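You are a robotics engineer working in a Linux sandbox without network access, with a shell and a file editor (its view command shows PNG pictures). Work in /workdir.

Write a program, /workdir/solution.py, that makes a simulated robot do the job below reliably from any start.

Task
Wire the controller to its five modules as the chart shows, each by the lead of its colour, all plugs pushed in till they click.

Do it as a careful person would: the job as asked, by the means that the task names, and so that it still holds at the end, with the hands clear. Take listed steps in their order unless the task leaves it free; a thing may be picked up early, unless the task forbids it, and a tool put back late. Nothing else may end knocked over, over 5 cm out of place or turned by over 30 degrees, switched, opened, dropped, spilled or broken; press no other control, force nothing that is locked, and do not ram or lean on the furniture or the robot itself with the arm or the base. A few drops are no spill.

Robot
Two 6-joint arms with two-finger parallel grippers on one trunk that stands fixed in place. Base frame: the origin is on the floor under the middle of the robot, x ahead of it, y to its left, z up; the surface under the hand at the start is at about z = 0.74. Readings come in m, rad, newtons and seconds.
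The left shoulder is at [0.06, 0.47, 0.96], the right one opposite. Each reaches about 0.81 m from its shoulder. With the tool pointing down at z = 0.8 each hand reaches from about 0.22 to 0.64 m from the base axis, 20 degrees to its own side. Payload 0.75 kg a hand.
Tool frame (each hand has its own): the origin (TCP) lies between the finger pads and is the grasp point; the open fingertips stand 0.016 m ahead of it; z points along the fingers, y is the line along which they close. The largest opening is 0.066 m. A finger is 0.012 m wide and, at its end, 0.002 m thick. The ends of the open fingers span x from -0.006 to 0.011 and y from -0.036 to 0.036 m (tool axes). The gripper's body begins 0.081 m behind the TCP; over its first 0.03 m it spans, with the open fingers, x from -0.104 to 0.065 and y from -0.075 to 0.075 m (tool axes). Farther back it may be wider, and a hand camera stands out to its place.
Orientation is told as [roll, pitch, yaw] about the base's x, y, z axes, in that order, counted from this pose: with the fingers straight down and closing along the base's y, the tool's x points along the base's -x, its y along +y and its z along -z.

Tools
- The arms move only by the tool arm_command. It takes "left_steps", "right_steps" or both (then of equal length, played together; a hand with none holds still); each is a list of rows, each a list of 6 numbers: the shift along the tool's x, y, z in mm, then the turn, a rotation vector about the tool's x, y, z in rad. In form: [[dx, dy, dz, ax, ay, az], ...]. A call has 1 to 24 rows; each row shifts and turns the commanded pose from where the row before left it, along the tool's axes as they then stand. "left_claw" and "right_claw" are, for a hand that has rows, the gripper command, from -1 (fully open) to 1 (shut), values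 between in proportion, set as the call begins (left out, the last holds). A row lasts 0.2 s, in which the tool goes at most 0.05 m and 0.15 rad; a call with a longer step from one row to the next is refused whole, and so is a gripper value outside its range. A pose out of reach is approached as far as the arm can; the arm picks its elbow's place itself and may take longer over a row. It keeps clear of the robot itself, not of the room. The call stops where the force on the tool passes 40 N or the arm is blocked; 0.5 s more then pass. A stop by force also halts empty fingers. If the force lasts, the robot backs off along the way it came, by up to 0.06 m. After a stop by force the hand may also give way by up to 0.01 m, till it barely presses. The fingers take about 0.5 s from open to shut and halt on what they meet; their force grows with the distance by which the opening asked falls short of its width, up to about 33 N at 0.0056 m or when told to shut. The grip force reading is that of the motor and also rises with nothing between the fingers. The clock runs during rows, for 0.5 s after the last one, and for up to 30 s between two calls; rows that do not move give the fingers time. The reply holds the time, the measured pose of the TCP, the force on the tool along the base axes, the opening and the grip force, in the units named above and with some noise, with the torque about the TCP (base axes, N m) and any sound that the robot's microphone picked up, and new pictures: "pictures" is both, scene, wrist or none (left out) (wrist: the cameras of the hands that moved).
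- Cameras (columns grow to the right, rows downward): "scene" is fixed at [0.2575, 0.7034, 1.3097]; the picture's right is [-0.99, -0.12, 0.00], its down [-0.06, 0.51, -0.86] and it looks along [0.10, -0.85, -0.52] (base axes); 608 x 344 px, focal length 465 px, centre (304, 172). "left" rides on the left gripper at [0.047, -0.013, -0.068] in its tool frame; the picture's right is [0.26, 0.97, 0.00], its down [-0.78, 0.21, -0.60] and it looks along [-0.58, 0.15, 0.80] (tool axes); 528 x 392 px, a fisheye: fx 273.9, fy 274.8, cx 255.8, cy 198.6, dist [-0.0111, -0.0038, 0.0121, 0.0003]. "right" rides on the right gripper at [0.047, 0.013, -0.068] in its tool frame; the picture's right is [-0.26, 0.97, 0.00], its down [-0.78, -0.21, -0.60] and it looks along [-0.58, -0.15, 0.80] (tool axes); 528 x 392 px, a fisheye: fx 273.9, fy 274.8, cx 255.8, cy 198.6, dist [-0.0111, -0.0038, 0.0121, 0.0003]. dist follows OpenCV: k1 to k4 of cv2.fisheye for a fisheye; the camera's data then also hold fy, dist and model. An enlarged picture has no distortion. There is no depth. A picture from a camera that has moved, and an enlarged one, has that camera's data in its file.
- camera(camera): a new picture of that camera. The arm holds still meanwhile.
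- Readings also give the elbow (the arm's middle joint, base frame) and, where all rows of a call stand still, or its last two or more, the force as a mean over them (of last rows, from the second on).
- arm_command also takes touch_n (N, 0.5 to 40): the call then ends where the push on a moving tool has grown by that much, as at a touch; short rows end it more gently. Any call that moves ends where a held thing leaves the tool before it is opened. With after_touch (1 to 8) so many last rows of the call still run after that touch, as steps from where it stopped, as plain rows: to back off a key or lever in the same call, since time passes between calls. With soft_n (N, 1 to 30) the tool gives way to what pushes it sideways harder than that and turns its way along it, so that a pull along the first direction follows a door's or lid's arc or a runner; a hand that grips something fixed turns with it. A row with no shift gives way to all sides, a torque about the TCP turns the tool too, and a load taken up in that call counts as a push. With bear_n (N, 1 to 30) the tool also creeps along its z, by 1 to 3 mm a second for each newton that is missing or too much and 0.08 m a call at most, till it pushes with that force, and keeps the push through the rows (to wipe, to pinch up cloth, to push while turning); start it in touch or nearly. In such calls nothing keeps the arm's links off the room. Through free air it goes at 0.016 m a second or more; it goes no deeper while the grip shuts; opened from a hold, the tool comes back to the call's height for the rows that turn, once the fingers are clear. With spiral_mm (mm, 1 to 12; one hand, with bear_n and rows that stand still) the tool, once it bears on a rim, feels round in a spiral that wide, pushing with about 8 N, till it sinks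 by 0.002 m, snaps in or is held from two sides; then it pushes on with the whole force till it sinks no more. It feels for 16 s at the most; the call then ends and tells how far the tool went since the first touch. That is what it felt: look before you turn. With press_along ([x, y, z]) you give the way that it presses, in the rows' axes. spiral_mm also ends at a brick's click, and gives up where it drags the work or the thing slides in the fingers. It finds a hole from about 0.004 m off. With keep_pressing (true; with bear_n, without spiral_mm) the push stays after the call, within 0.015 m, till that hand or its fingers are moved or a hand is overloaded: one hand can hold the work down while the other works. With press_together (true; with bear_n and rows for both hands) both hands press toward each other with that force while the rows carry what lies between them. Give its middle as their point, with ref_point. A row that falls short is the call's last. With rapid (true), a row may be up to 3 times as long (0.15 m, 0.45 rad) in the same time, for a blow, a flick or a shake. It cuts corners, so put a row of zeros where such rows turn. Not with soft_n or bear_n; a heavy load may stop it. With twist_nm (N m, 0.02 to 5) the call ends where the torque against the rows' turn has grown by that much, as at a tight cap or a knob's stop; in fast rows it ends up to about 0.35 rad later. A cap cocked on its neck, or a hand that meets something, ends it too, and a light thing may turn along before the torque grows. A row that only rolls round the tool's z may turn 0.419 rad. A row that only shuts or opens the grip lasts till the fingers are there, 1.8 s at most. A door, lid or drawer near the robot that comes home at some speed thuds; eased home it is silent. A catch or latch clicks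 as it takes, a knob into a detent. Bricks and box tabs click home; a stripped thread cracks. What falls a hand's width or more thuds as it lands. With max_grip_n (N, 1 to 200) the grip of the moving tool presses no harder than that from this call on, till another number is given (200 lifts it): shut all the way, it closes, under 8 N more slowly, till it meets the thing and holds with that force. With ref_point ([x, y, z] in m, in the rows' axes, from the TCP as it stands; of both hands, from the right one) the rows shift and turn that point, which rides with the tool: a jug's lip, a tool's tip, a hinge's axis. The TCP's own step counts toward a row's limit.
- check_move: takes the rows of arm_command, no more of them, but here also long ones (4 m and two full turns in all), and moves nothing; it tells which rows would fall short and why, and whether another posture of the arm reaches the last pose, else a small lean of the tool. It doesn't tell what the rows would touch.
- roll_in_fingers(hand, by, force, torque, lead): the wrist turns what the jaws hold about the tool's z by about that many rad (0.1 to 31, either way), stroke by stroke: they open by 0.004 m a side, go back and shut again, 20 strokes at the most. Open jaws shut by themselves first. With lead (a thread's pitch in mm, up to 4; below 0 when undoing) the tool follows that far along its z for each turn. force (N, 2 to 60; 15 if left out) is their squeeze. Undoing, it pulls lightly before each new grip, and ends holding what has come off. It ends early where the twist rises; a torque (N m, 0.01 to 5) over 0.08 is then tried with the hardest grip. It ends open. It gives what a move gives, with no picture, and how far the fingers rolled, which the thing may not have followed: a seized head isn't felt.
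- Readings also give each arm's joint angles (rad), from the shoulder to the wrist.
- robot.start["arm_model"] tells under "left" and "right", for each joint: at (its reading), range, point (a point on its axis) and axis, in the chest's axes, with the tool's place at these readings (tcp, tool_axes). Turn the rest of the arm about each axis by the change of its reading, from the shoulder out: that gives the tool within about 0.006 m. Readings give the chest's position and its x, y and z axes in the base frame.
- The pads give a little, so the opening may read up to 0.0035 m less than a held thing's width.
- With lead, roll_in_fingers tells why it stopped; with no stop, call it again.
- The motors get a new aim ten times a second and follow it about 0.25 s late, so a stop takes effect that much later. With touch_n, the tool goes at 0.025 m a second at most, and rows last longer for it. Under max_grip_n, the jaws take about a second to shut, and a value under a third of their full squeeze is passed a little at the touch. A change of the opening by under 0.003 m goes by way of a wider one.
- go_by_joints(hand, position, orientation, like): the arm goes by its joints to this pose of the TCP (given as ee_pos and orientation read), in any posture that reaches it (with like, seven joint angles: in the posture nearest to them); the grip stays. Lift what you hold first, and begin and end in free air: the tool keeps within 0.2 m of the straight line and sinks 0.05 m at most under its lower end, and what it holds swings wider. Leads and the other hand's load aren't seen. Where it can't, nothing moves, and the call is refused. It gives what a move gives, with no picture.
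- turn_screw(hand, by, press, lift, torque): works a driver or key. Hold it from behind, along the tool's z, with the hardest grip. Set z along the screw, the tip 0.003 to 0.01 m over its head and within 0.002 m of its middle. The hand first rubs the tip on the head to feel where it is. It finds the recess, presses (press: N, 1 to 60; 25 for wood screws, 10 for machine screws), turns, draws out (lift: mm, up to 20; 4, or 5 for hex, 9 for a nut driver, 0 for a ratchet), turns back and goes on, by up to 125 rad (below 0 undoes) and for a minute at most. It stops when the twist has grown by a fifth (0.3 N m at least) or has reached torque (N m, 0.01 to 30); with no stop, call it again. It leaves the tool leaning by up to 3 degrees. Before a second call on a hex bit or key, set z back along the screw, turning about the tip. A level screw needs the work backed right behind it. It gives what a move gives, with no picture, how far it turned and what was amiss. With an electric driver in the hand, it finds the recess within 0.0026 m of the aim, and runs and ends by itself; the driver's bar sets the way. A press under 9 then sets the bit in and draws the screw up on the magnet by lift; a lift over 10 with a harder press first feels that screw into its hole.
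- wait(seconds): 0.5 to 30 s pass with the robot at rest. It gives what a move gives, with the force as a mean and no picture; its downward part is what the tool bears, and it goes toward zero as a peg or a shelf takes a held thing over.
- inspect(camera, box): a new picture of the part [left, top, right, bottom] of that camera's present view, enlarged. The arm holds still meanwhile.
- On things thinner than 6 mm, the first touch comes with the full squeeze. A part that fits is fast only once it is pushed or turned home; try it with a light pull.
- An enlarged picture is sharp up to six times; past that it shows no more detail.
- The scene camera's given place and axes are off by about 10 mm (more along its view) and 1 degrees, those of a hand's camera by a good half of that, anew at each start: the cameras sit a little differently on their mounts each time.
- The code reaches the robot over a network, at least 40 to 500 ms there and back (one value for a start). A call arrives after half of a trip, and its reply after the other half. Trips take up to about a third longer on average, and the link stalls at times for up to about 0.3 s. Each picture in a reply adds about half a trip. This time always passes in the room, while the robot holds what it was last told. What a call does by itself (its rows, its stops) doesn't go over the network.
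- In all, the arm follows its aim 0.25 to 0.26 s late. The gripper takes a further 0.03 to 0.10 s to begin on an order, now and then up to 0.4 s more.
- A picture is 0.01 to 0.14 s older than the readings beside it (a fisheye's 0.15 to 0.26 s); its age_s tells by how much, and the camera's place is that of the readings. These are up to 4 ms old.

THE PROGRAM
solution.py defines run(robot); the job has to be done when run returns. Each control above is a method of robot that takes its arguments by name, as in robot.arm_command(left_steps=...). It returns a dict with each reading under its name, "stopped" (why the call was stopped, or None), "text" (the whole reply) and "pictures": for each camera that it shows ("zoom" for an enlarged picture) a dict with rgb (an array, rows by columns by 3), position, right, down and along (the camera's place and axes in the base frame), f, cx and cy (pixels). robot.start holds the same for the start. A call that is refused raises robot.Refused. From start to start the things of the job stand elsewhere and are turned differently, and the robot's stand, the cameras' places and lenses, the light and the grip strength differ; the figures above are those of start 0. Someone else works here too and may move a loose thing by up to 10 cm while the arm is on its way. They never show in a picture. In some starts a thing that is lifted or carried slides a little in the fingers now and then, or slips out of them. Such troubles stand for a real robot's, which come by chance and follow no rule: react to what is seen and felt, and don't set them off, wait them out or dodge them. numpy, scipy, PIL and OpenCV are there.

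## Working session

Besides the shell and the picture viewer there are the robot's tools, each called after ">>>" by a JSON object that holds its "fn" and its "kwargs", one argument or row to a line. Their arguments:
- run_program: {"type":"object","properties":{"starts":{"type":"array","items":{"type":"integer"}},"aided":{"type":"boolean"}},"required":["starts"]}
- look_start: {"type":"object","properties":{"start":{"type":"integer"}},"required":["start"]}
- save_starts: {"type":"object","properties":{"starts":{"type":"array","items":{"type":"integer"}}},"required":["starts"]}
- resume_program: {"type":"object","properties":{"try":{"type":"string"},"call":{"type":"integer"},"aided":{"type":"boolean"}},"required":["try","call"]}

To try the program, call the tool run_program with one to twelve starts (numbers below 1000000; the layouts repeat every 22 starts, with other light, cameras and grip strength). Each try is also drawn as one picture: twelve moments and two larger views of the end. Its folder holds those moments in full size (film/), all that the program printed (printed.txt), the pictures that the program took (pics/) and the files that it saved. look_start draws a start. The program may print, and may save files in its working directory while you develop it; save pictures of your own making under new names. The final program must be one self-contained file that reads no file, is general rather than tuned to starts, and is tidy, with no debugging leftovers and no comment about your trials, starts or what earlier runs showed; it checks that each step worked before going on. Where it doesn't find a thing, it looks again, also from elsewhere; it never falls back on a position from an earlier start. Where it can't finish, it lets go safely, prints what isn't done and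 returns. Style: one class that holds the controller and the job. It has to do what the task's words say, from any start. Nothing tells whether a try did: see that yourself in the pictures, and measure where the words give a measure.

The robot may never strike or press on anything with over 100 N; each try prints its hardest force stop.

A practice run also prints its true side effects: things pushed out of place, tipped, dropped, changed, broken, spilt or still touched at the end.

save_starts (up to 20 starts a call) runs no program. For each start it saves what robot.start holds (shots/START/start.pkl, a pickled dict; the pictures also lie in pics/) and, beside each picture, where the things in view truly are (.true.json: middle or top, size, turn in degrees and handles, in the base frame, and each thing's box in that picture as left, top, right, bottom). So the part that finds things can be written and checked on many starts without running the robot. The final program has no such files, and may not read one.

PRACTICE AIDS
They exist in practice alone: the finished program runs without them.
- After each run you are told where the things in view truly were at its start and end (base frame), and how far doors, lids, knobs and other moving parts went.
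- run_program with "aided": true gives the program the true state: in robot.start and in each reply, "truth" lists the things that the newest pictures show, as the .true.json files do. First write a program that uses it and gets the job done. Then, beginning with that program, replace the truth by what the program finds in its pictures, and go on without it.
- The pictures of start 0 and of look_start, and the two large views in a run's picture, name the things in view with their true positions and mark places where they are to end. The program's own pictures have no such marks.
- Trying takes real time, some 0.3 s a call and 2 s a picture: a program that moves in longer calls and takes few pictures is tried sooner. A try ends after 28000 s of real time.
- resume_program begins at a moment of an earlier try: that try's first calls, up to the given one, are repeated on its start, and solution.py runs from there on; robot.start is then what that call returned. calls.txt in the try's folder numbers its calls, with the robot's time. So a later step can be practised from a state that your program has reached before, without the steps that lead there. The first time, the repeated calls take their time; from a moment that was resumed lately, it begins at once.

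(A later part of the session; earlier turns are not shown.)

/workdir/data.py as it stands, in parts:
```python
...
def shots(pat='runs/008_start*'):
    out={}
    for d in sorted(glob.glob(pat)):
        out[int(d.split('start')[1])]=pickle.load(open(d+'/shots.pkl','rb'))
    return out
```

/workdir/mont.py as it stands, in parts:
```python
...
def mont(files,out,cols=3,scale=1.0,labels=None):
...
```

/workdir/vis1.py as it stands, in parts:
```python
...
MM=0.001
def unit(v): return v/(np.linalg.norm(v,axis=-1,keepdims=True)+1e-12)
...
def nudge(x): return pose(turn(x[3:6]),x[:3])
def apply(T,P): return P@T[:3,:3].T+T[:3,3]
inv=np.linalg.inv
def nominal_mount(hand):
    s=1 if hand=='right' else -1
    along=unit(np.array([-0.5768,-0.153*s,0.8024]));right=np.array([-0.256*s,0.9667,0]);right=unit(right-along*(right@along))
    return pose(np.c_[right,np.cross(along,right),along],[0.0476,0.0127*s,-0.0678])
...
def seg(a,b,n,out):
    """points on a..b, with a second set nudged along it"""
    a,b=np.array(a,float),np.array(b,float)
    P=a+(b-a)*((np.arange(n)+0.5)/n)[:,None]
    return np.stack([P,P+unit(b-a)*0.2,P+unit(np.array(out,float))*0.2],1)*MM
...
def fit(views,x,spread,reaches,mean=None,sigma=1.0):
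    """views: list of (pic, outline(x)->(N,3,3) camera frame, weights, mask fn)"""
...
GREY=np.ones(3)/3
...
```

View /workdir/tmp/m.png

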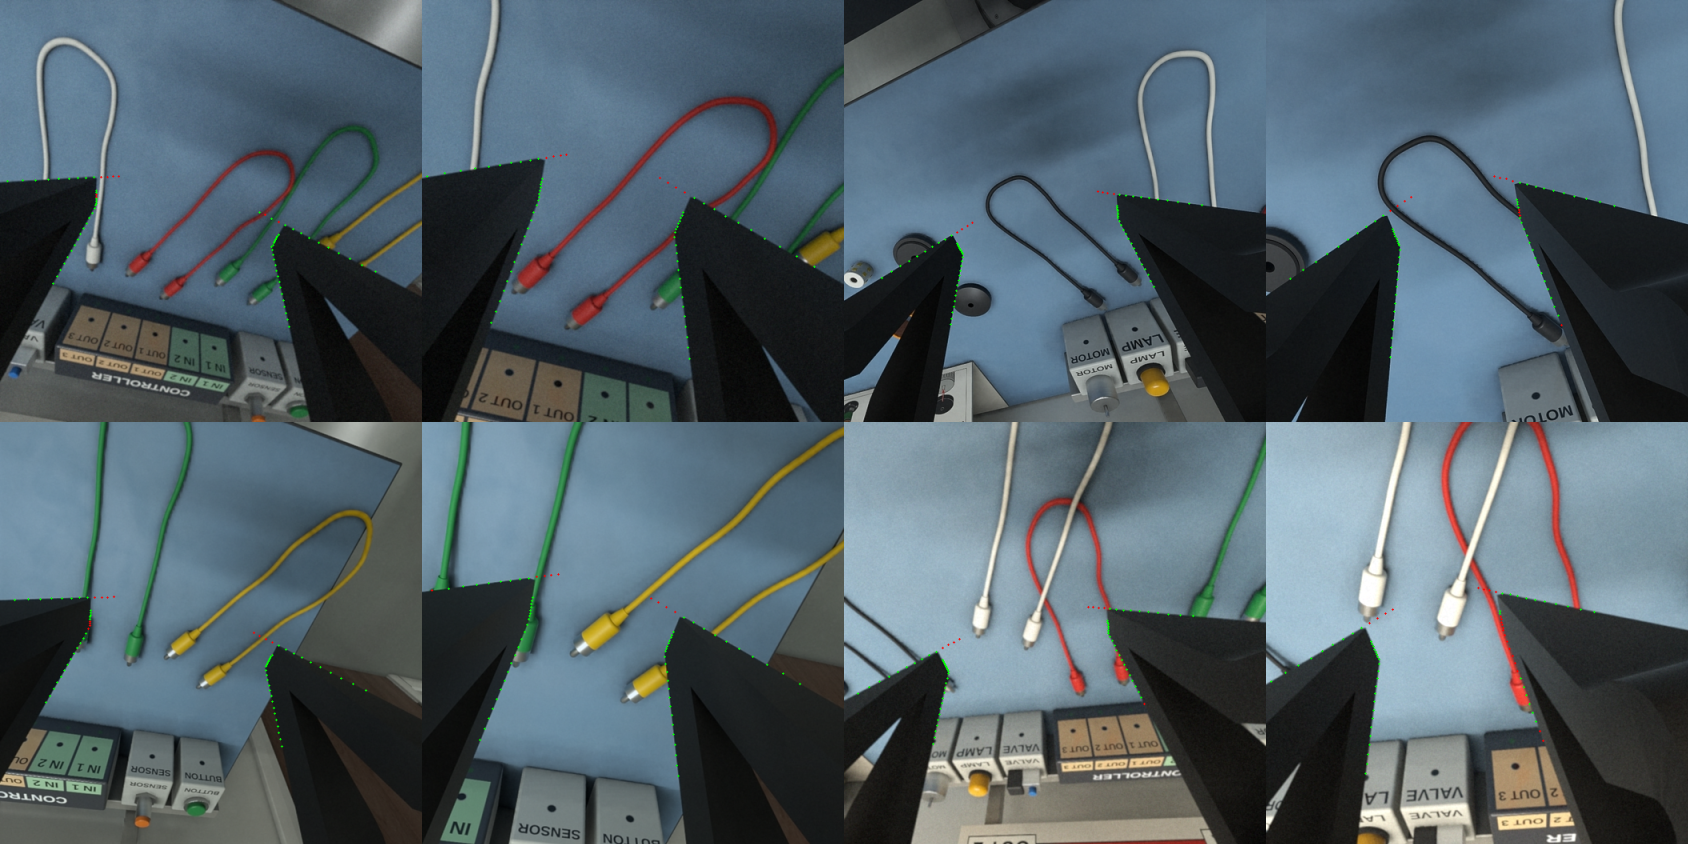

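```bash
cd /workdir && ls && cat lib1.py && cat vis1.py
```

```text
data.py
kin.py
lib0.py
lib1.py
mont.py
pics
plot.py
runs
shots
solution.py
start0
t1.py
t2.py
tmp
vis0.py
vis1.py
import numpy as np, cv2, pickle, time
from types import SimpleNamespace as NS
from scipy.spatial.transform import Rotation as Rot
np.set_printoptions(precision=4,suppress=True,linewidth=170)
DOWN=np.diag([-1.,1.,-1.])
def turn(v): return cv2.Rodrigues(np.asarray(v,float))[0]
def turn_of(R): return Rot.from_matrix(R).as_rotvec()
def ori2R(o): return Rot.from_euler('xyz',o).as_matrix()@DOWN
def toolR(tilt,yaw,roll=0): return turn([0,0,np.radians(yaw)])@turn([np.radians(roll),0,0])@turn([0,-np.radians(tilt),0])@DOWN
JOINTS=[0,1,3,4,5,6]
SAG=np.array([0,-0.019,-0.010,0,0,0])
BAND=np.array([0.0045,0.014,0.009,0.002,0.001,0.004])
def make_arm(m,chest):
    ax=np.array(m['axis'])[JOINTS]
    return NS(at=np.array(m['at'])[JOINTS],limits=np.array(m['range'])[JOINTS],point=np.array(m['point'])[JOINTS]+chest,
      axis=ax/np.linalg.norm(ax,axis=1)[:,None],tcp=np.array(m['tcp'])+chest,axes=Rot.from_matrix(np.array(m['tool_axes']).T).as_matrix(),slack=np.zeros(6))
def forward(s,q):
    R=np.eye(3);t=np.zeros(3);P=[];A=[]
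    for i in range(6):
        p=R@s.point[i]+t;a=R@s.axis[i];P.append(p);A.append(a)
        Q=turn(a*(q[i]-s.at[i]))
        R=Q@R;t=Q@(t-p)+p
    x=R@s.tcp+t;P=np.array(P);A=np.array(A)
    return x,R@s.axes,np.vstack([np.cross(A,x-P).T,A.T])
def inverse(s,p,R,q):
    for i in range(60):
        x,Q,J=forward(s,q)
        e=np.r_[p-x,turn_of(R@Q.T)]
        if np.linalg.norm(e)<1e-5:break
        d=J.T@np.linalg.solve(J@J.T+1e-4*np.eye(6),e)
        q=np.clip(q+d*min(1,0.3/np.abs(d).max()),s.limits[:,0],s.limits[:,1])
    return q,np.linalg.norm(e)
def rows(p0,Ra,p1,Rb,step=0.04,ang=0.13):
    rv=turn_of(Ra.T@Rb)
    n=int(max(1,np.ceil(np.linalg.norm(p1-p0)/step),np.ceil(np.linalg.norm(rv)/ang)))
    return [np.r_[(Ra@turn(rv*i/n)).T@(p1-p0)/n*1000,rv/n].tolist() for i in range(n)]
class Ctl:
    def __init__(s,robot):
        s.robot=robot;s.arms={h:make_arm(robot.start['arm_model'][h],np.array([0,0,0.96])) for h in ('left','right')}
        s.shots=[];s.read(robot.start)
    def read(s,r):
        s.last=r
        for h,a in s.arms.items():
            if h+'_ee_pos' in r:
                a.pos=np.array(r[h+'_ee_pos']);a.rot=ori2R(r[h+'_orientation'])
                a.q=inverse(a,a.pos,a.rot,np.array(r[h+'_joint angles'])[JOINTS])[0]
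                a.opening=r[h+'_opening'];a.force=np.array(r.get(h+'_mean force',r[h+'_contact_force']))
        return r
    def shift(s,h,dq,claw=None,step=0.04,rest=0,**kw):
        a=s.arms[h];q=a.q;aim=q+SAG+a.slack
        R=rows(*forward(a,aim)[:2],*forward(a,aim+dq)[:2],step)+[[0]*6]*rest
        if claw is not None: kw[h+'_claw']=claw
        r=s.read(s.robot.arm_command(**{h+'_steps':R},**kw))
        moved=a.q-q
        a.slack=np.where(np.abs(moved)>0.004,BAND*np.sign(moved),np.clip(a.slack+dq-moved,-BAND,BAND))
        return r
    def move(s,h,p,R,tol=0.004,tries=6,claw=None,log=False,**kw):
        a=s.arms[h];p=np.array(p,float)
        goal,miss=inverse(a,p,R,a.q)
        for i in range(tries):
            err=goal-a.q
            lever=np.linalg.norm(forward(a,a.q)[2][:3],axis=0)+0.03
            need=np.abs(err)*lever>tol*0.3
            s.shift(h,np.where(need,err*(1 if i==0 else 0.8)+BAND*np.sign(err)-a.slack,0),claw=claw if i==0 else None,**kw)
            e=a.pos-p
            if log: print('   ',i,np.round(e*1000,1),np.round((a.q-goal)*1000,1),np.round(np.linalg.norm(e)*1000,1))
            if np.linalg.norm(e)<tol and np.linalg.norm(turn_of(a.rot@R.T))<0.02: break
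        return i+1
    def shot(s,h,box=None,tag=''):
        r=s.robot.inspect(camera=h,box=box) if box else s.robot.camera(camera=h)
        p=dict(r['pictures']['zoom' if box else h]);a=s.arms[h]
        p.update(hand=h,tag=tag,pos=a.pos,rot=a.rot,q=a.q,opening=a.opening,slack=a.slack)
        s.shots.append(p);return p
from lib1 import *
MM=0.001
def unit(v): return v/(np.linalg.norm(v,axis=-1,keepdims=True)+1e-12)
def pose(R,p):
    T=np.eye(4);T[:3,:3]=R;T[:3,3]=p;return T
def nudge(x): return pose(turn(x[3:6]),x[:3])
def apply(T,P): return P@T[:3,:3].T+T[:3,3]
inv=np.linalg.inv
def nominal_mount(hand):
    s=1 if hand=='right' else -1
    along=unit(np.array([-0.5768,-0.153*s,0.8024]));right=np.array([-0.256*s,0.9667,0]);right=unit(right-along*(right@along))
    return pose(np.c_[right,np.cross(along,right),along],[0.0476,0.0127*s,-0.0678])
def project(p,P):
    x,y,z=np.moveaxis(P,-1,0)
    if 'dist' in p:
        r=np.hypot(x,y)+1e-9;t=np.arctan2(r,z)
        s=t*np.polyval([*p['dist'][::-1],1],t*t)/r
    else: s=1/np.maximum(z,1e-3)
    return np.stack([p['cx']+p['f']*x*s,p['cy']+p.get('fy',p['f'])*y*s],-1)
def sample(img,uv):
    uv=uv.astype(np.float32)
    flat=uv.reshape(-1,2);n=len(flat);pad=np.zeros((-n%1024,2),np.float32)
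    out=cv2.remap(img,np.vstack([flat,pad]).reshape(-1,1024,2),None,cv2.INTER_LINEAR,borderMode=cv2.BORDER_REPLICATE)
    return out.reshape(-1,*img.shape[2:])[:n].reshape(*uv.shape[:-1],*img.shape[2:])
def inside(p,uv,m=3):
    h,w=p['rgb'].shape[:2]
    return (uv[...,0]>m)&(uv[...,0]<w-1-m)&(uv[...,1]>m)&(uv[...,1]<h-1-m)
def seg(a,b,n,out):
    """points on a..b, with a second set nudged along it"""
    a,b=np.array(a,float),np.array(b,float)
    P=a+(b-a)*((np.arange(n)+0.5)/n)[:,None]
    return np.stack([P,P+unit(b-a)*0.2,P+unit(np.array(out,float))*0.2],1)*MM
def normals(uv):
    t=unit(uv[:,1]-uv[:,0]);n=np.c_[t[:,1],-t[:,0]]
    return n*np.sign(((uv[:,2]-uv[:,0])*n).sum(1))[:,None]
def edge_profile(p,uv,n,w,reach,blur):
    t=np.arange(-reach-1,reach+1.01,1.0)
    img=cv2.GaussianBlur(p['rgb'].astype(np.float32),(0,0),blur)
    c=sample(img,uv[:,None]+t[None,:,None]*n[:,None])
    v=(c*w[:,None]).sum(2)
    return (v[:,:-2]-v[:,2:])/(c[:,1:-1].mean(2).mean(1,keepdims=True)+20)*blur,t[1:-1]
def find_edges(p,uv,n,w,reach,blur=1.0,least=0.03):
    g,t=edge_profile(p,uv,n,w,reach,blur)
    peak=(g[:,1:-1]>=g[:,:-2])&(g[:,1:-1]>=g[:,2:])
    k=np.argmax(np.where(peak,g[:,1:-1],0)*np.exp(-0.5*(t[1:-1]/(0.7*reach))**2),1)+1
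    i=np.arange(len(uv));a,b,c=g[i,k-1],g[i,k],g[i,k+1]
    return t[k]+0.5*(a-c)/np.minimum(a-2*b+c,-1e-6),peak[i,k-1]&(b>least)
def fit(views,x,spread,reaches,mean=None,sigma=1.0):
    """views: list of (pic, outline(x)->(N,3,3) camera frame, weights, mask fn)"""
    mean=x.copy() if mean is None else mean
    for reach in reaches:
        obs=[]
        for p,outline,w,mask in views:
            uv=project(p,outline(x));n=normals(uv)
            ok=inside(p,uv[:,0],reach/2+2)
            if mask is not None: ok&=~(sample(mask,uv[:,0])>0)
            d,good=find_edges(p,uv[:,0],n,w,reach,max(1.0,reach/8))
            obs.append((ok&good,uv[:,0]+n*d[:,None],n,ok))
        def res(x): return np.concatenate([((project(p,outline(x)[:,0])-e)*n).sum(1)[g] for (p,outline,_,_),(g,e,n,_) in zip(views,obs)])
        r=res(x)
        J=np.stack([(res(x+d)-r)/0.01 for d in np.diag(spread*0.01)],1)
        u0=(x-mean)/spread;du=np.zeros(len(x))
        for scale in np.geomspace(reach,max(sigma,reach/5),6):
            wt=1/(1+((r+J@du)/scale)**2)**2/(2*scale)**2
            H=J.T@(J*wt[:,None])+np.eye(len(x))
            du=-np.linalg.solve(H,J.T@(wt*r)+u0)
        x=x+du*spread
    r=r+J@du
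    return NS(x=x,r=r,obs=obs,cov=np.linalg.inv(H)*np.outer(spread,spread),hits=int((np.abs(r)<1.5*sigma).sum()),seen=int(sum(o[3].sum() for o in obs)))
def draw(views,f,scale=1):
    out=[]
    for (p,outline,w,mask),(g,e,n,ok) in zip(views,f.obs):
        im=cv2.resize(p['rgb'][:,:,::-1],None,fx=scale,fy=scale,interpolation=cv2.INTER_CUBIC)
        uv=project(p,outline(f.x)[:,0]);r=((uv-e)*n).sum(1)
        for a,o,gg,rr in zip(uv,ok,g,r):
            if inside(p,a): cv2.circle(im,tuple(int(v) for v in np.round((a+0.5)*scale-0.5)),1,(0,255,0) if gg and abs(rr)<1.5 else (0,0,255) if o else (255,0,255),-1)
        out.append(im)
    return out
GREY=np.ones(3)/3
def finger_edges(opening,k=(0,10,14,12)):
    out=[]
    for s in (-1,1):
        y=s*opening/2/MM;a=k[3]/2
        out+=[seg([a,y,16],[-a,y,16],8,[0,0,1]),seg([-a,y,16],[-a-k[0],y,-14],14,[-1,0,0]),seg([a,y+2*s,16],[a+k[1],y+s*(2+k[2]),-14],14,[1,s*0.3,0.5])]
    return np.concatenate(out)
```

```bash
cd /workdir && cat t2.py && cat data.py && cat mont.py && ls runs && cat solution.py | tail -60
```

```text
from vis1 import *
import data,mont
from scipy.optimize import least_squares
D=data.shots()
def fe(opening,k):
    out=[]
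    for s in (-1,1):
        y=opening/2/MM
        A=[k[0],s*(y+k[1]),16+k[2]];B=[-k[0],s*(y+k[9]),16-k[2]]
        out+=[seg(A,B,8,[0,0,1]),seg(B,[k[3],s*(y+k[4]),-14],14,[-1,0,0]),seg([k[0],s*(y+k[5]),16+k[8]],[k[6],s*(y+k[7]),-14],14,[1,s*0.3,0.5])]
    return np.concatenate(out)
k=np.array([5.5,0,0,-6,1.5,2,12,14.3,0,0])
X={}
for it in range(4):
  ims=[];O=[]
  for s in D:
    for h in ('left','right'):
        ps=[p for p in D[s][0] if p['tag']=='finger' and p['hand']==h]
        M=nominal_mount(h)
        views=[(p,(lambda x,p=p:apply(inv(M@nudge(x)),fe(p['opening'],k))),np.tile(-GREY,(72,1)),None) for p in ps]
        f=fit(views,np.zeros(6),np.r_[[0.004]*3,[0.007]*3],[40,30,20,12,8,6] if it<2 else [40,30,20,12,6,4])
        if it==3:print(s,h,f.x[:6]*1000,f.hits,f.seen,np.sqrt(np.diag(f.cov))*1000)
        ims+=draw(views,f);O.append((ps,M,f))
  k0=k.copy()
  def res(z):
    r=[]
    for i,(ps,M,f) in enumerate(O):
        x=z[10+6*i:16+6*i]*MM
        for p,(g,e,n,ok) in zip(ps,f.obs):
            r.append(((project(p,apply(inv(M@nudge(x)),fe(p['opening'],z[:10]))[:,0])-e)*n).sum(1)[g])
        r.append(x/np.r_[[0.004]*3,[0.007]*3])
    return np.concatenate(r+[(z[:10]-k0)*0.1])
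  z=least_squares(res,np.r_[k,np.concatenate([f.x*1000 for _,_,f in O])],loss='soft_l1',max_nfev=15)
  k=z.x[:10];print(k,np.median(np.abs(z.fun)))
print(z.x[10:].reshape(-1,6))
mont.mont(ims[:8],'tmp/m.png',4,0.8)
import pickle,glob
def shots(pat='runs/008_start*'):
    out={}
    for d in sorted(glob.glob(pat)):
        out[int(d.split('start')[1])]=pickle.load(open(d+'/shots.pkl','rb'))
    return out
import sys,cv2,numpy as np
def mont(files,out,cols=3,scale=1.0,labels=None):
    ims=[]
    for i,f in enumerate(files):
        im=cv2.imread(f) if isinstance(f,str) else f.copy()
        if scale!=1: im=cv2.resize(im,None,fx=scale,fy=scale,interpolation=cv2.INTER_AREA if scale<1 else cv2.INTER_CUBIC)
        lab=labels[i] if labels else (f[-34:] if isinstance(f,str) else '')
        cv2.putText(im,lab,(3,12),0,0.4,(0,255,255),1)
        ims.append(im)
    h=max(i.shape[0] for i in ims);w=max(i.shape[1] for i in ims)
    rows=(len(ims)+cols-1)//cols
    M=np.zeros((rows*h,cols*w,3),np.uint8)
    for k,i in enumerate(ims):
        M[k//cols*h:k//cols*h+i.shape[0],k%cols*w:k%cols*w+i.shape[1]]=i
    cv2.imwrite(out,M)
if __name__=='__main__':
    mont(sys.argv[4:],sys.argv[1],int(sys.argv[2]),float(sys.argv[3]))
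002_start1
004_start19
005_start1
005_start18
006_start18
007_start18
007_start3
008_start1
008_start12
008_start18
008_start3
008_start6
008_start8
009_start3
        if np.linalg.norm(e)<1e-5:break
        d=J.T@np.linalg.solve(J@J.T+1e-4*np.eye(6),e)
        q=np.clip(q+d*min(1,0.3/np.abs(d).max()),s.limits[:,0],s.limits[:,1])
    return q,np.linalg.norm(e)
def rows(p0,Ra,p1,Rb,step=0.04,ang=0.13):
    rv=turn_of(Ra.T@Rb)
    n=int(max(1,np.ceil(np.linalg.norm(p1-p0)/step),np.ceil(np.linalg.norm(rv)/ang)))
    return [np.r_[(Ra@turn(rv*i/n)).T@(p1-p0)/n*1000,rv/n].tolist() for i in range(n)]
class Ctl:
    def __init__(s,robot):
        s.robot=robot;s.arms={h:make_arm(robot.start['arm_model'][h],np.array([0,0,0.96])) for h in ('left','right')}
        s.shots=[];s.read(robot.start)
    def read(s,r):
        s.last=r
        for h,a in s.arms.items():
            if h+'_ee_pos' in r:
                a.pos=np.array(r[h+'_ee_pos']);a.rot=ori2R(r[h+'_orientation'])
                a.q=inverse(a,a.pos,a.rot,np.array(r[h+'_joint angles'])[JOINTS])[0]
                a.opening=r[h+'_opening'];a.force=np.array(r.get(h+'_mean force',r[h+'_contact_force']))
        return r
    def shift(s,h,dq,claw=None,step=0.04,rest=0,**kw):
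        a=s.arms[h];q=a.q;aim=q+SAG+a.slack
        R=rows(*forward(a,aim)[:2],*forward(a,aim+dq)[:2],step)+[[0]*6]*rest
        if claw is not None: kw[h+'_claw']=claw
        r=s.read(s.robot.arm_command(**{h+'_steps':R},**kw))
        moved=a.q-q
        a.slack=np.where(np.abs(moved)>0.004,BAND*np.sign(moved),np.clip(a.slack+dq-moved,-BAND,BAND))
        return r
    def move(s,h,p,R,tol=0.004,tries=6,claw=None,log=False,**kw):
        a=s.arms[h];p=np.array(p,float)
        goal,miss=inverse(a,p,R,a.q)
        for i in range(tries):
            err=goal-a.q
            lever=np.linalg.norm(forward(a,a.q)[2][:3],axis=0)+0.03
            need=np.abs(err)*lever>tol*0.3
            s.shift(h,np.where(need,err*(1 if i==0 else 0.8)+BAND*np.sign(err)-a.slack,0),claw=claw if i==0 else None,**kw)
            e=a.pos-p
            if log: print('   ',i,np.round(e*1000,1),np.round((a.q-goal)*1000,1),np.round(np.linalg.norm(e)*1000,1))
            if np.linalg.norm(e)<tol and np.linalg.norm(turn_of(a.rot@R.T))<0.02: break
        return i+1
    def shot(s,h,box=None,tag=''):
        r=s.robot.inspect(camera=h,box=box) if box else s.robot.camera(camera=h)
        p=dict(r['pictures']['zoom' if box else h]);a=s.arms[h]
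        p.update(hand=h,tag=tag,pos=a.pos,rot=a.rot,q=a.q,opening=a.opening,slack=a.slack)
        s.shots.append(p);return p
def run(robot):
    c=Ctl(robot);h='left';a=c.arms[h];data=[]
    c.move('right',[0.30,-0.40,1.05],toolR(0,0))
    c.move(h,[0.45,0.16,0.83],toolR(20,0))
    qc=a.q+SAG+a.slack
    for j,size,n in ((4,0.004,1),(4,0.02,1),(4,0.02,5),(1,0.012,1),(1,0.04,1),(1,0.04,5),(2,0.03,1),(2,0.03,5),(0,0.015,1),(0,0.015,5)):
        for sg in (1,1,-1,-1,1,-1,1,-1):
            dq=np.zeros(6);dq[j]=sg*size;R=[]
            for i in range(n):
                R+=rows(*forward(a,qc)[:2],*forward(a,qc+dq/n)[:2]);qc=qc+dq/n
            q0=np.array(c.last[h+'_joint angles'])[JOINTS];p0=a.pos
            c.read(robot.arm_command(left_steps=R));q1=np.array(c.last[h+'_joint angles'])[JOINTS];p1=a.pos
            c.read(robot.wait(seconds=0.5));q2=np.array(c.last[h+'_joint angles'])[JOINTS]
            data.append((j,size,n,sg,q1-q0,q2-q1,qc-q2,p1-p0,a.pos-p1))
    pickle.dump(data,open('id.pkl','wb'))
```

View /workdir/start0/pics/000_scene.png

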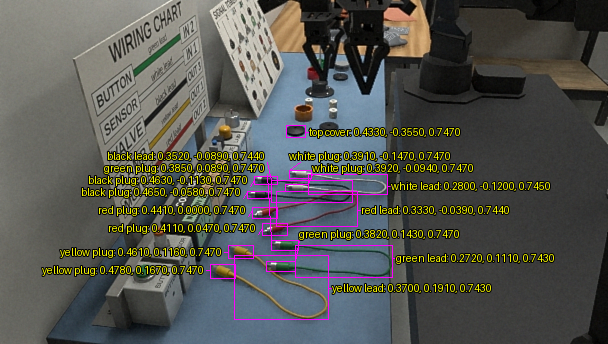

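```bash
cd /workdir && cat > t3.py <<'E'
import data,mont
D=data.shots()
for s in (1,):
    for i,p in enumerate(D[s][0]): print(i,p['hand'],p['tag'] if isinstance(p['tag'],str) else 'plug',p['pos'].round(3),p['rgb'].shape,round(p['f']),p['opening'])
S=D[1][0]
ims=[p['rgb'][::-1,::-1,::-1] for p in S if p['tag']=='rail']
mont.mont(ims[:6],'tmp/m.png',3,1.0)
E
python3 t3.py
```

```text
0 left finger [0.302 0.118 0.921] (528, 528, 3) 318 0.066
1 left finger [0.302 0.116 0.921] (528, 528, 3) 496 0.033
2 left survey [0.358 0.078 0.9  ] (392, 528, 3) 274 0.066
3 left rail [0.442 0.279 0.812] (392, 528, 3) 274 0.066
4 left rail [0.442 0.279 0.812] (528, 528, 3) 461 0.066
5 left rail [0.439 0.159 0.808] (392, 528, 3) 274 0.066
6 left rail [0.439 0.159 0.808] (528, 528, 3) 461 0.066
7 left rail [0.44 0.04 0.81] (392, 528, 3) 274 0.066
8 left rail [0.44 0.04 0.81] (528, 528, 3) 461 0.066
9 left plug [0.441 0.254 0.79 ] (392, 528, 3) 274 0.066
10 left plug [0.441 0.254 0.79 ] (528, 528, 3) 630 0.066
11 left plug [0.452 0.046 0.79 ] (392, 528, 3) 274 0.066
12 left plug [0.452 0.046 0.79 ] (528, 528, 3) 630 0.066
13 left plug [0.359 0.282 0.791] (392, 528, 3) 274 0.066
14 left plug [0.359 0.282 0.791] (528, 528, 3) 630 0.066
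15 right finger [ 0.3   -0.118  0.92 ] (528, 528, 3) 318 0.066
16 right finger [ 0.301 -0.118  0.919] (528, 528, 3) 496 0.033
17 right survey [ 0.358 -0.081  0.898] (392, 528, 3) 274 0.066
18 right rail [ 0.442 -0.201  0.811] (392, 528, 3) 274 0.066
19 right rail [ 0.442 -0.201  0.811] (528, 528, 3) 461 0.066
20 right rail [ 0.441 -0.1    0.809] (392, 528, 3) 274 0.066
21 right rail [ 0.441 -0.1    0.809] (528, 528, 3) 461 0.066
22 right rail [ 0.438 -0.001  0.807] (392, 528, 3) 274 0.066
23 right rail [ 0.438 -0.001  0.807] (528, 528, 3) 461 0.066
24 right plug [ 0.468 -0.058  0.792] (392, 528, 3) 274 0.066
25 right plug [ 0.468 -0.058  0.792] (528, 528, 3) 630 0.066
```

View /workdir/tmp/m.png

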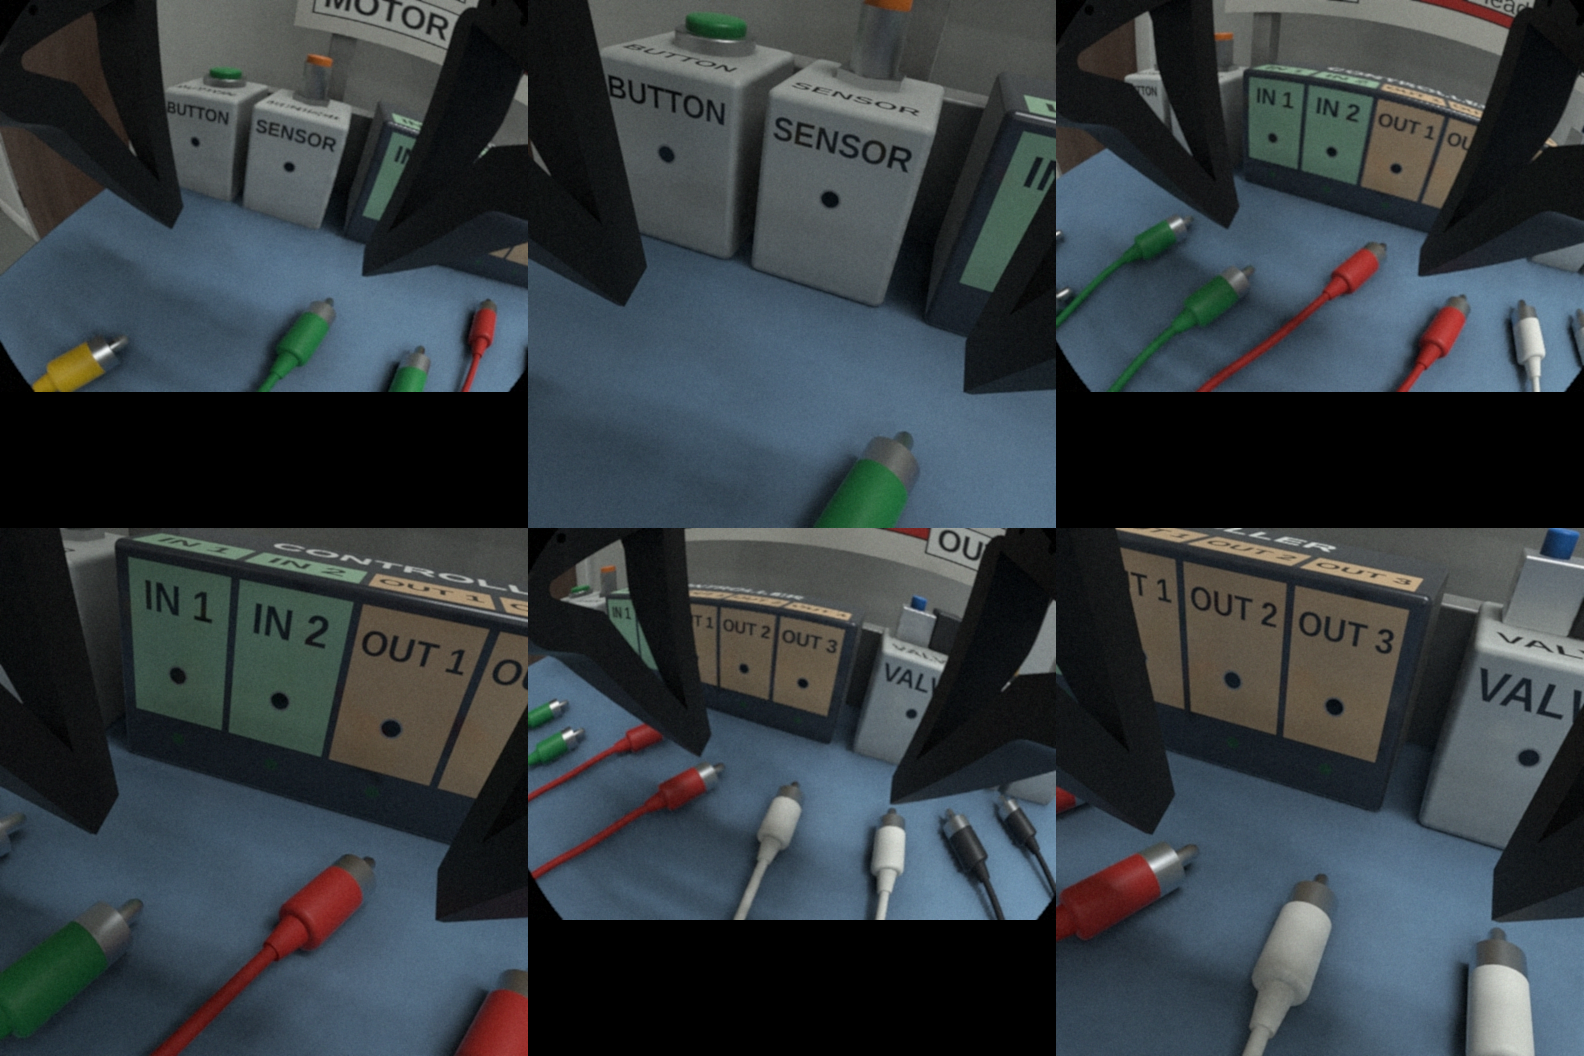

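```bash
cd /workdir && cat > t3.py <<'E'
import data,mont,cv2,numpy as np
D=data.shots()
S=D[1][0]
ims=[(255*(p['rgb'][::-1,::-1,::-1]/255.)**0.5).astype(np.uint8) for p in S if p['tag']=='finger']
mont.mont(ims[:4],'tmp/m.png',2,1.4)
E
python3 t3.py
```

```text
(no output)
```

View /workdir/tmp/m.png

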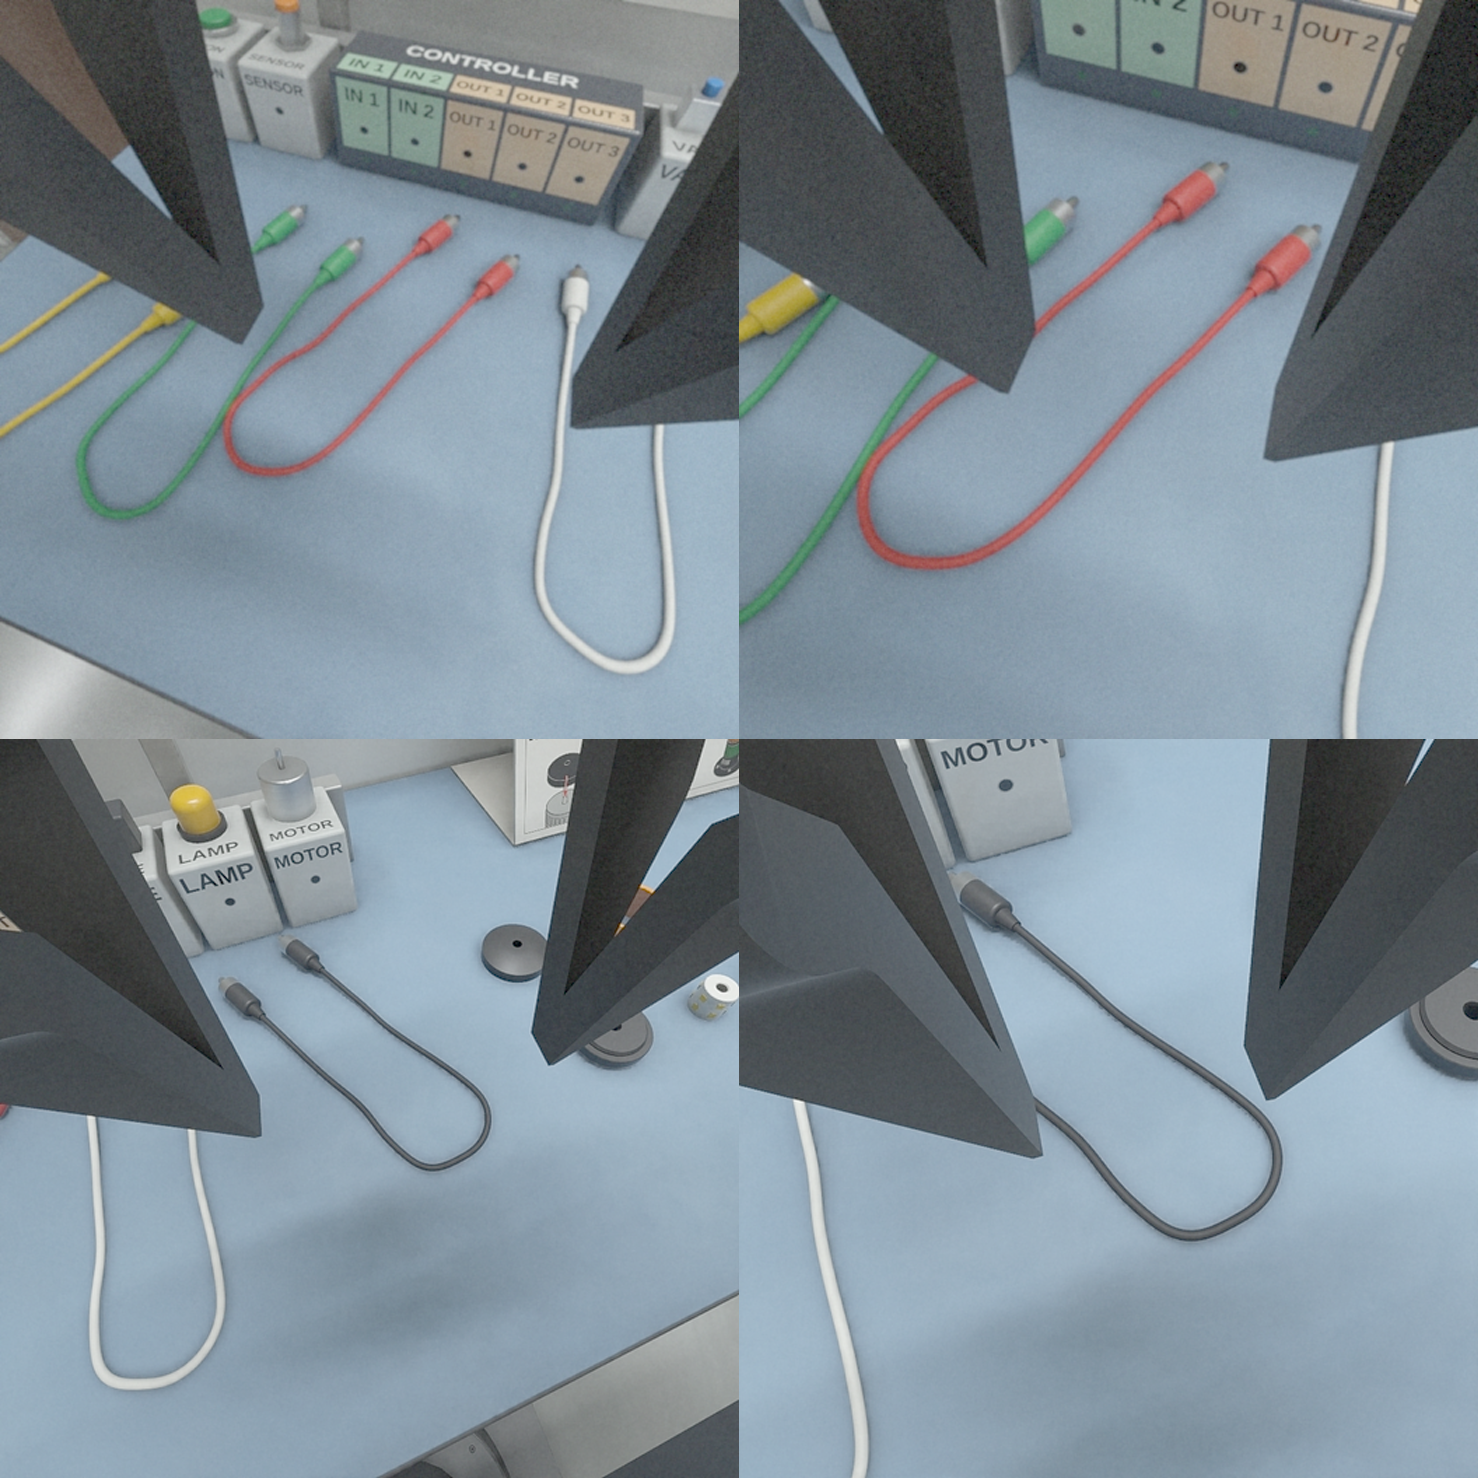

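```bash
cd /workdir && cat > vis2.py <<'E'
from vis1 import *
def finger_lines(opening,side):
    y=opening/2/MM;s=side
    A=[3.5,s*(y-0.08),16.09];B=[-2.15,s*(y-0.17),15.91];C=[-13.06,s*(y+2.88),-14];D=[7.4,s*(y+2.2),16];E=[13.57,s*(y+14.99),-14]
    return [(A,B,8,[0,0,1]),(B,C,14,[-1,0,0]),(D,E,14,[1,s*0.3,0.5])]
def finger_edges(opening):
    return np.concatenate([seg(*l) for s in (-1,1) for l in finger_lines(opening,s)])
def calibrate(ps,h):
    M=nominal_mount(h)
    views=[(p,(lambda x,p=p:apply(inv(M@nudge(x)),finger_edges(p['opening']))),np.tile(-GREY,(72,1)),None) for p in ps]
    f=fit(views,np.zeros(6),np.r_[[0.004]*3,[0.007]*3],[40,30,20,12,6,4])
    return M@nudge(f.x),f,views
def rays(p):
    h,w=p['rgb'].shape[:2]
    u,v=np.meshgrid((np.arange(w)-p['cx'])/p['f'],(np.arange(h)-p['cy'])/p.get('fy',p['f']))
    if 'dist' not in p: return unit(np.dstack([u,v,np.ones_like(u)]))
    r=np.hypot(u,v)+1e-9;t=np.linspace(0,1.5,200)
    t=np.interp(r,t*np.polyval([*p['dist'][::-1],1],t*t),t)
    return np.dstack([u/r*np.sin(t),v/r*np.sin(t),np.cos(t)])
def finger_mask(p,M,margin=0.012):
    d=rays(p)@M[:3,:3].T;c=M[:3,3]/MM
    out=p['rgb'].max(2)<0
    for s in (-1,1):
        m=np.ones_like(out)
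        for a,b,_,o in finger_lines(p['opening'],s):
            n=unit(np.cross(a-c,b-c));n*=np.sign(n@o)
            m&=d@n<margin
        out|=m
    return out.astype(np.uint8)
E
cat > t3.py <<'E'
from vis2 import *
import data,mont
D=data.shots();ims=[];MT={}
for s in D:
  for h in ('left','right'):
    S=[p for p in D[s][0] if p['hand']==h]
    M,f,v=calibrate([p for p in S if p['tag']=='finger'],h);MT[s,h]=M
    print(s,h,f.x*1000,f.hits,f.seen)
    if s in (1,3):
      for p in (S[1],S[3]):
        im=(255*(p['rgb'][:,:,::-1]/255.)**0.6).astype(np.uint8).copy()
        cv2.drawContours(im,cv2.findContours(finger_mask(p,M),cv2.RETR_LIST,1)[0],-1,(0,0,255))
        ims.append(im[::-1,::-1])
pickle.dump(MT,open('tmp/mounts.pkl','wb'))
mont.mont(ims,'tmp/m.png',4,0.8)
E
python3 t3.py
```

```text
1 left [-1.4026  2.3924  5.7231 -6.6505  0.4934 -0.9612] 137 141
1 right [-2.1672  0.5724 -6.7454  0.0797 -1.305   3.2754] 137 144
12 left [ 0.5967  3.5991  5.3018 -0.8959  2.623  -0.9201] 133 139
12 right [ 2.3076  2.8671 -2.9056  4.0464  2.3591  0.6324] 125 142
18 left [-1.0178  5.2847  1.1458 -5.7116  0.8151  2.1794] 142 143
18 right [-4.5168  4.8145  1.2981 -5.7862 -3.8462  1.2678] 140 144
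3 left [ 3.0588 -4.2754 -3.7239 -0.2811 -2.0522  1.8231] 140 142
3 right [-2.8704 -4.8937 -0.8571 -0.34   -0.5126 -5.9034] 142 144
6 left [ 2.1308  3.2454 -7.6889 -3.7815  4.6455  4.4232] 136 144
6 right [-2.3581 -0.997  -3.2621 -1.0221 -4.1672 -0.3806] 136 144
8 left [-3.6474 -1.3227 -7.216   3.0507 -2.5068 -3.1694] 135 144
8 right [-2.6427 -2.306  -6.8103  2.5371 -1.7412  2.1886] 143 144
```

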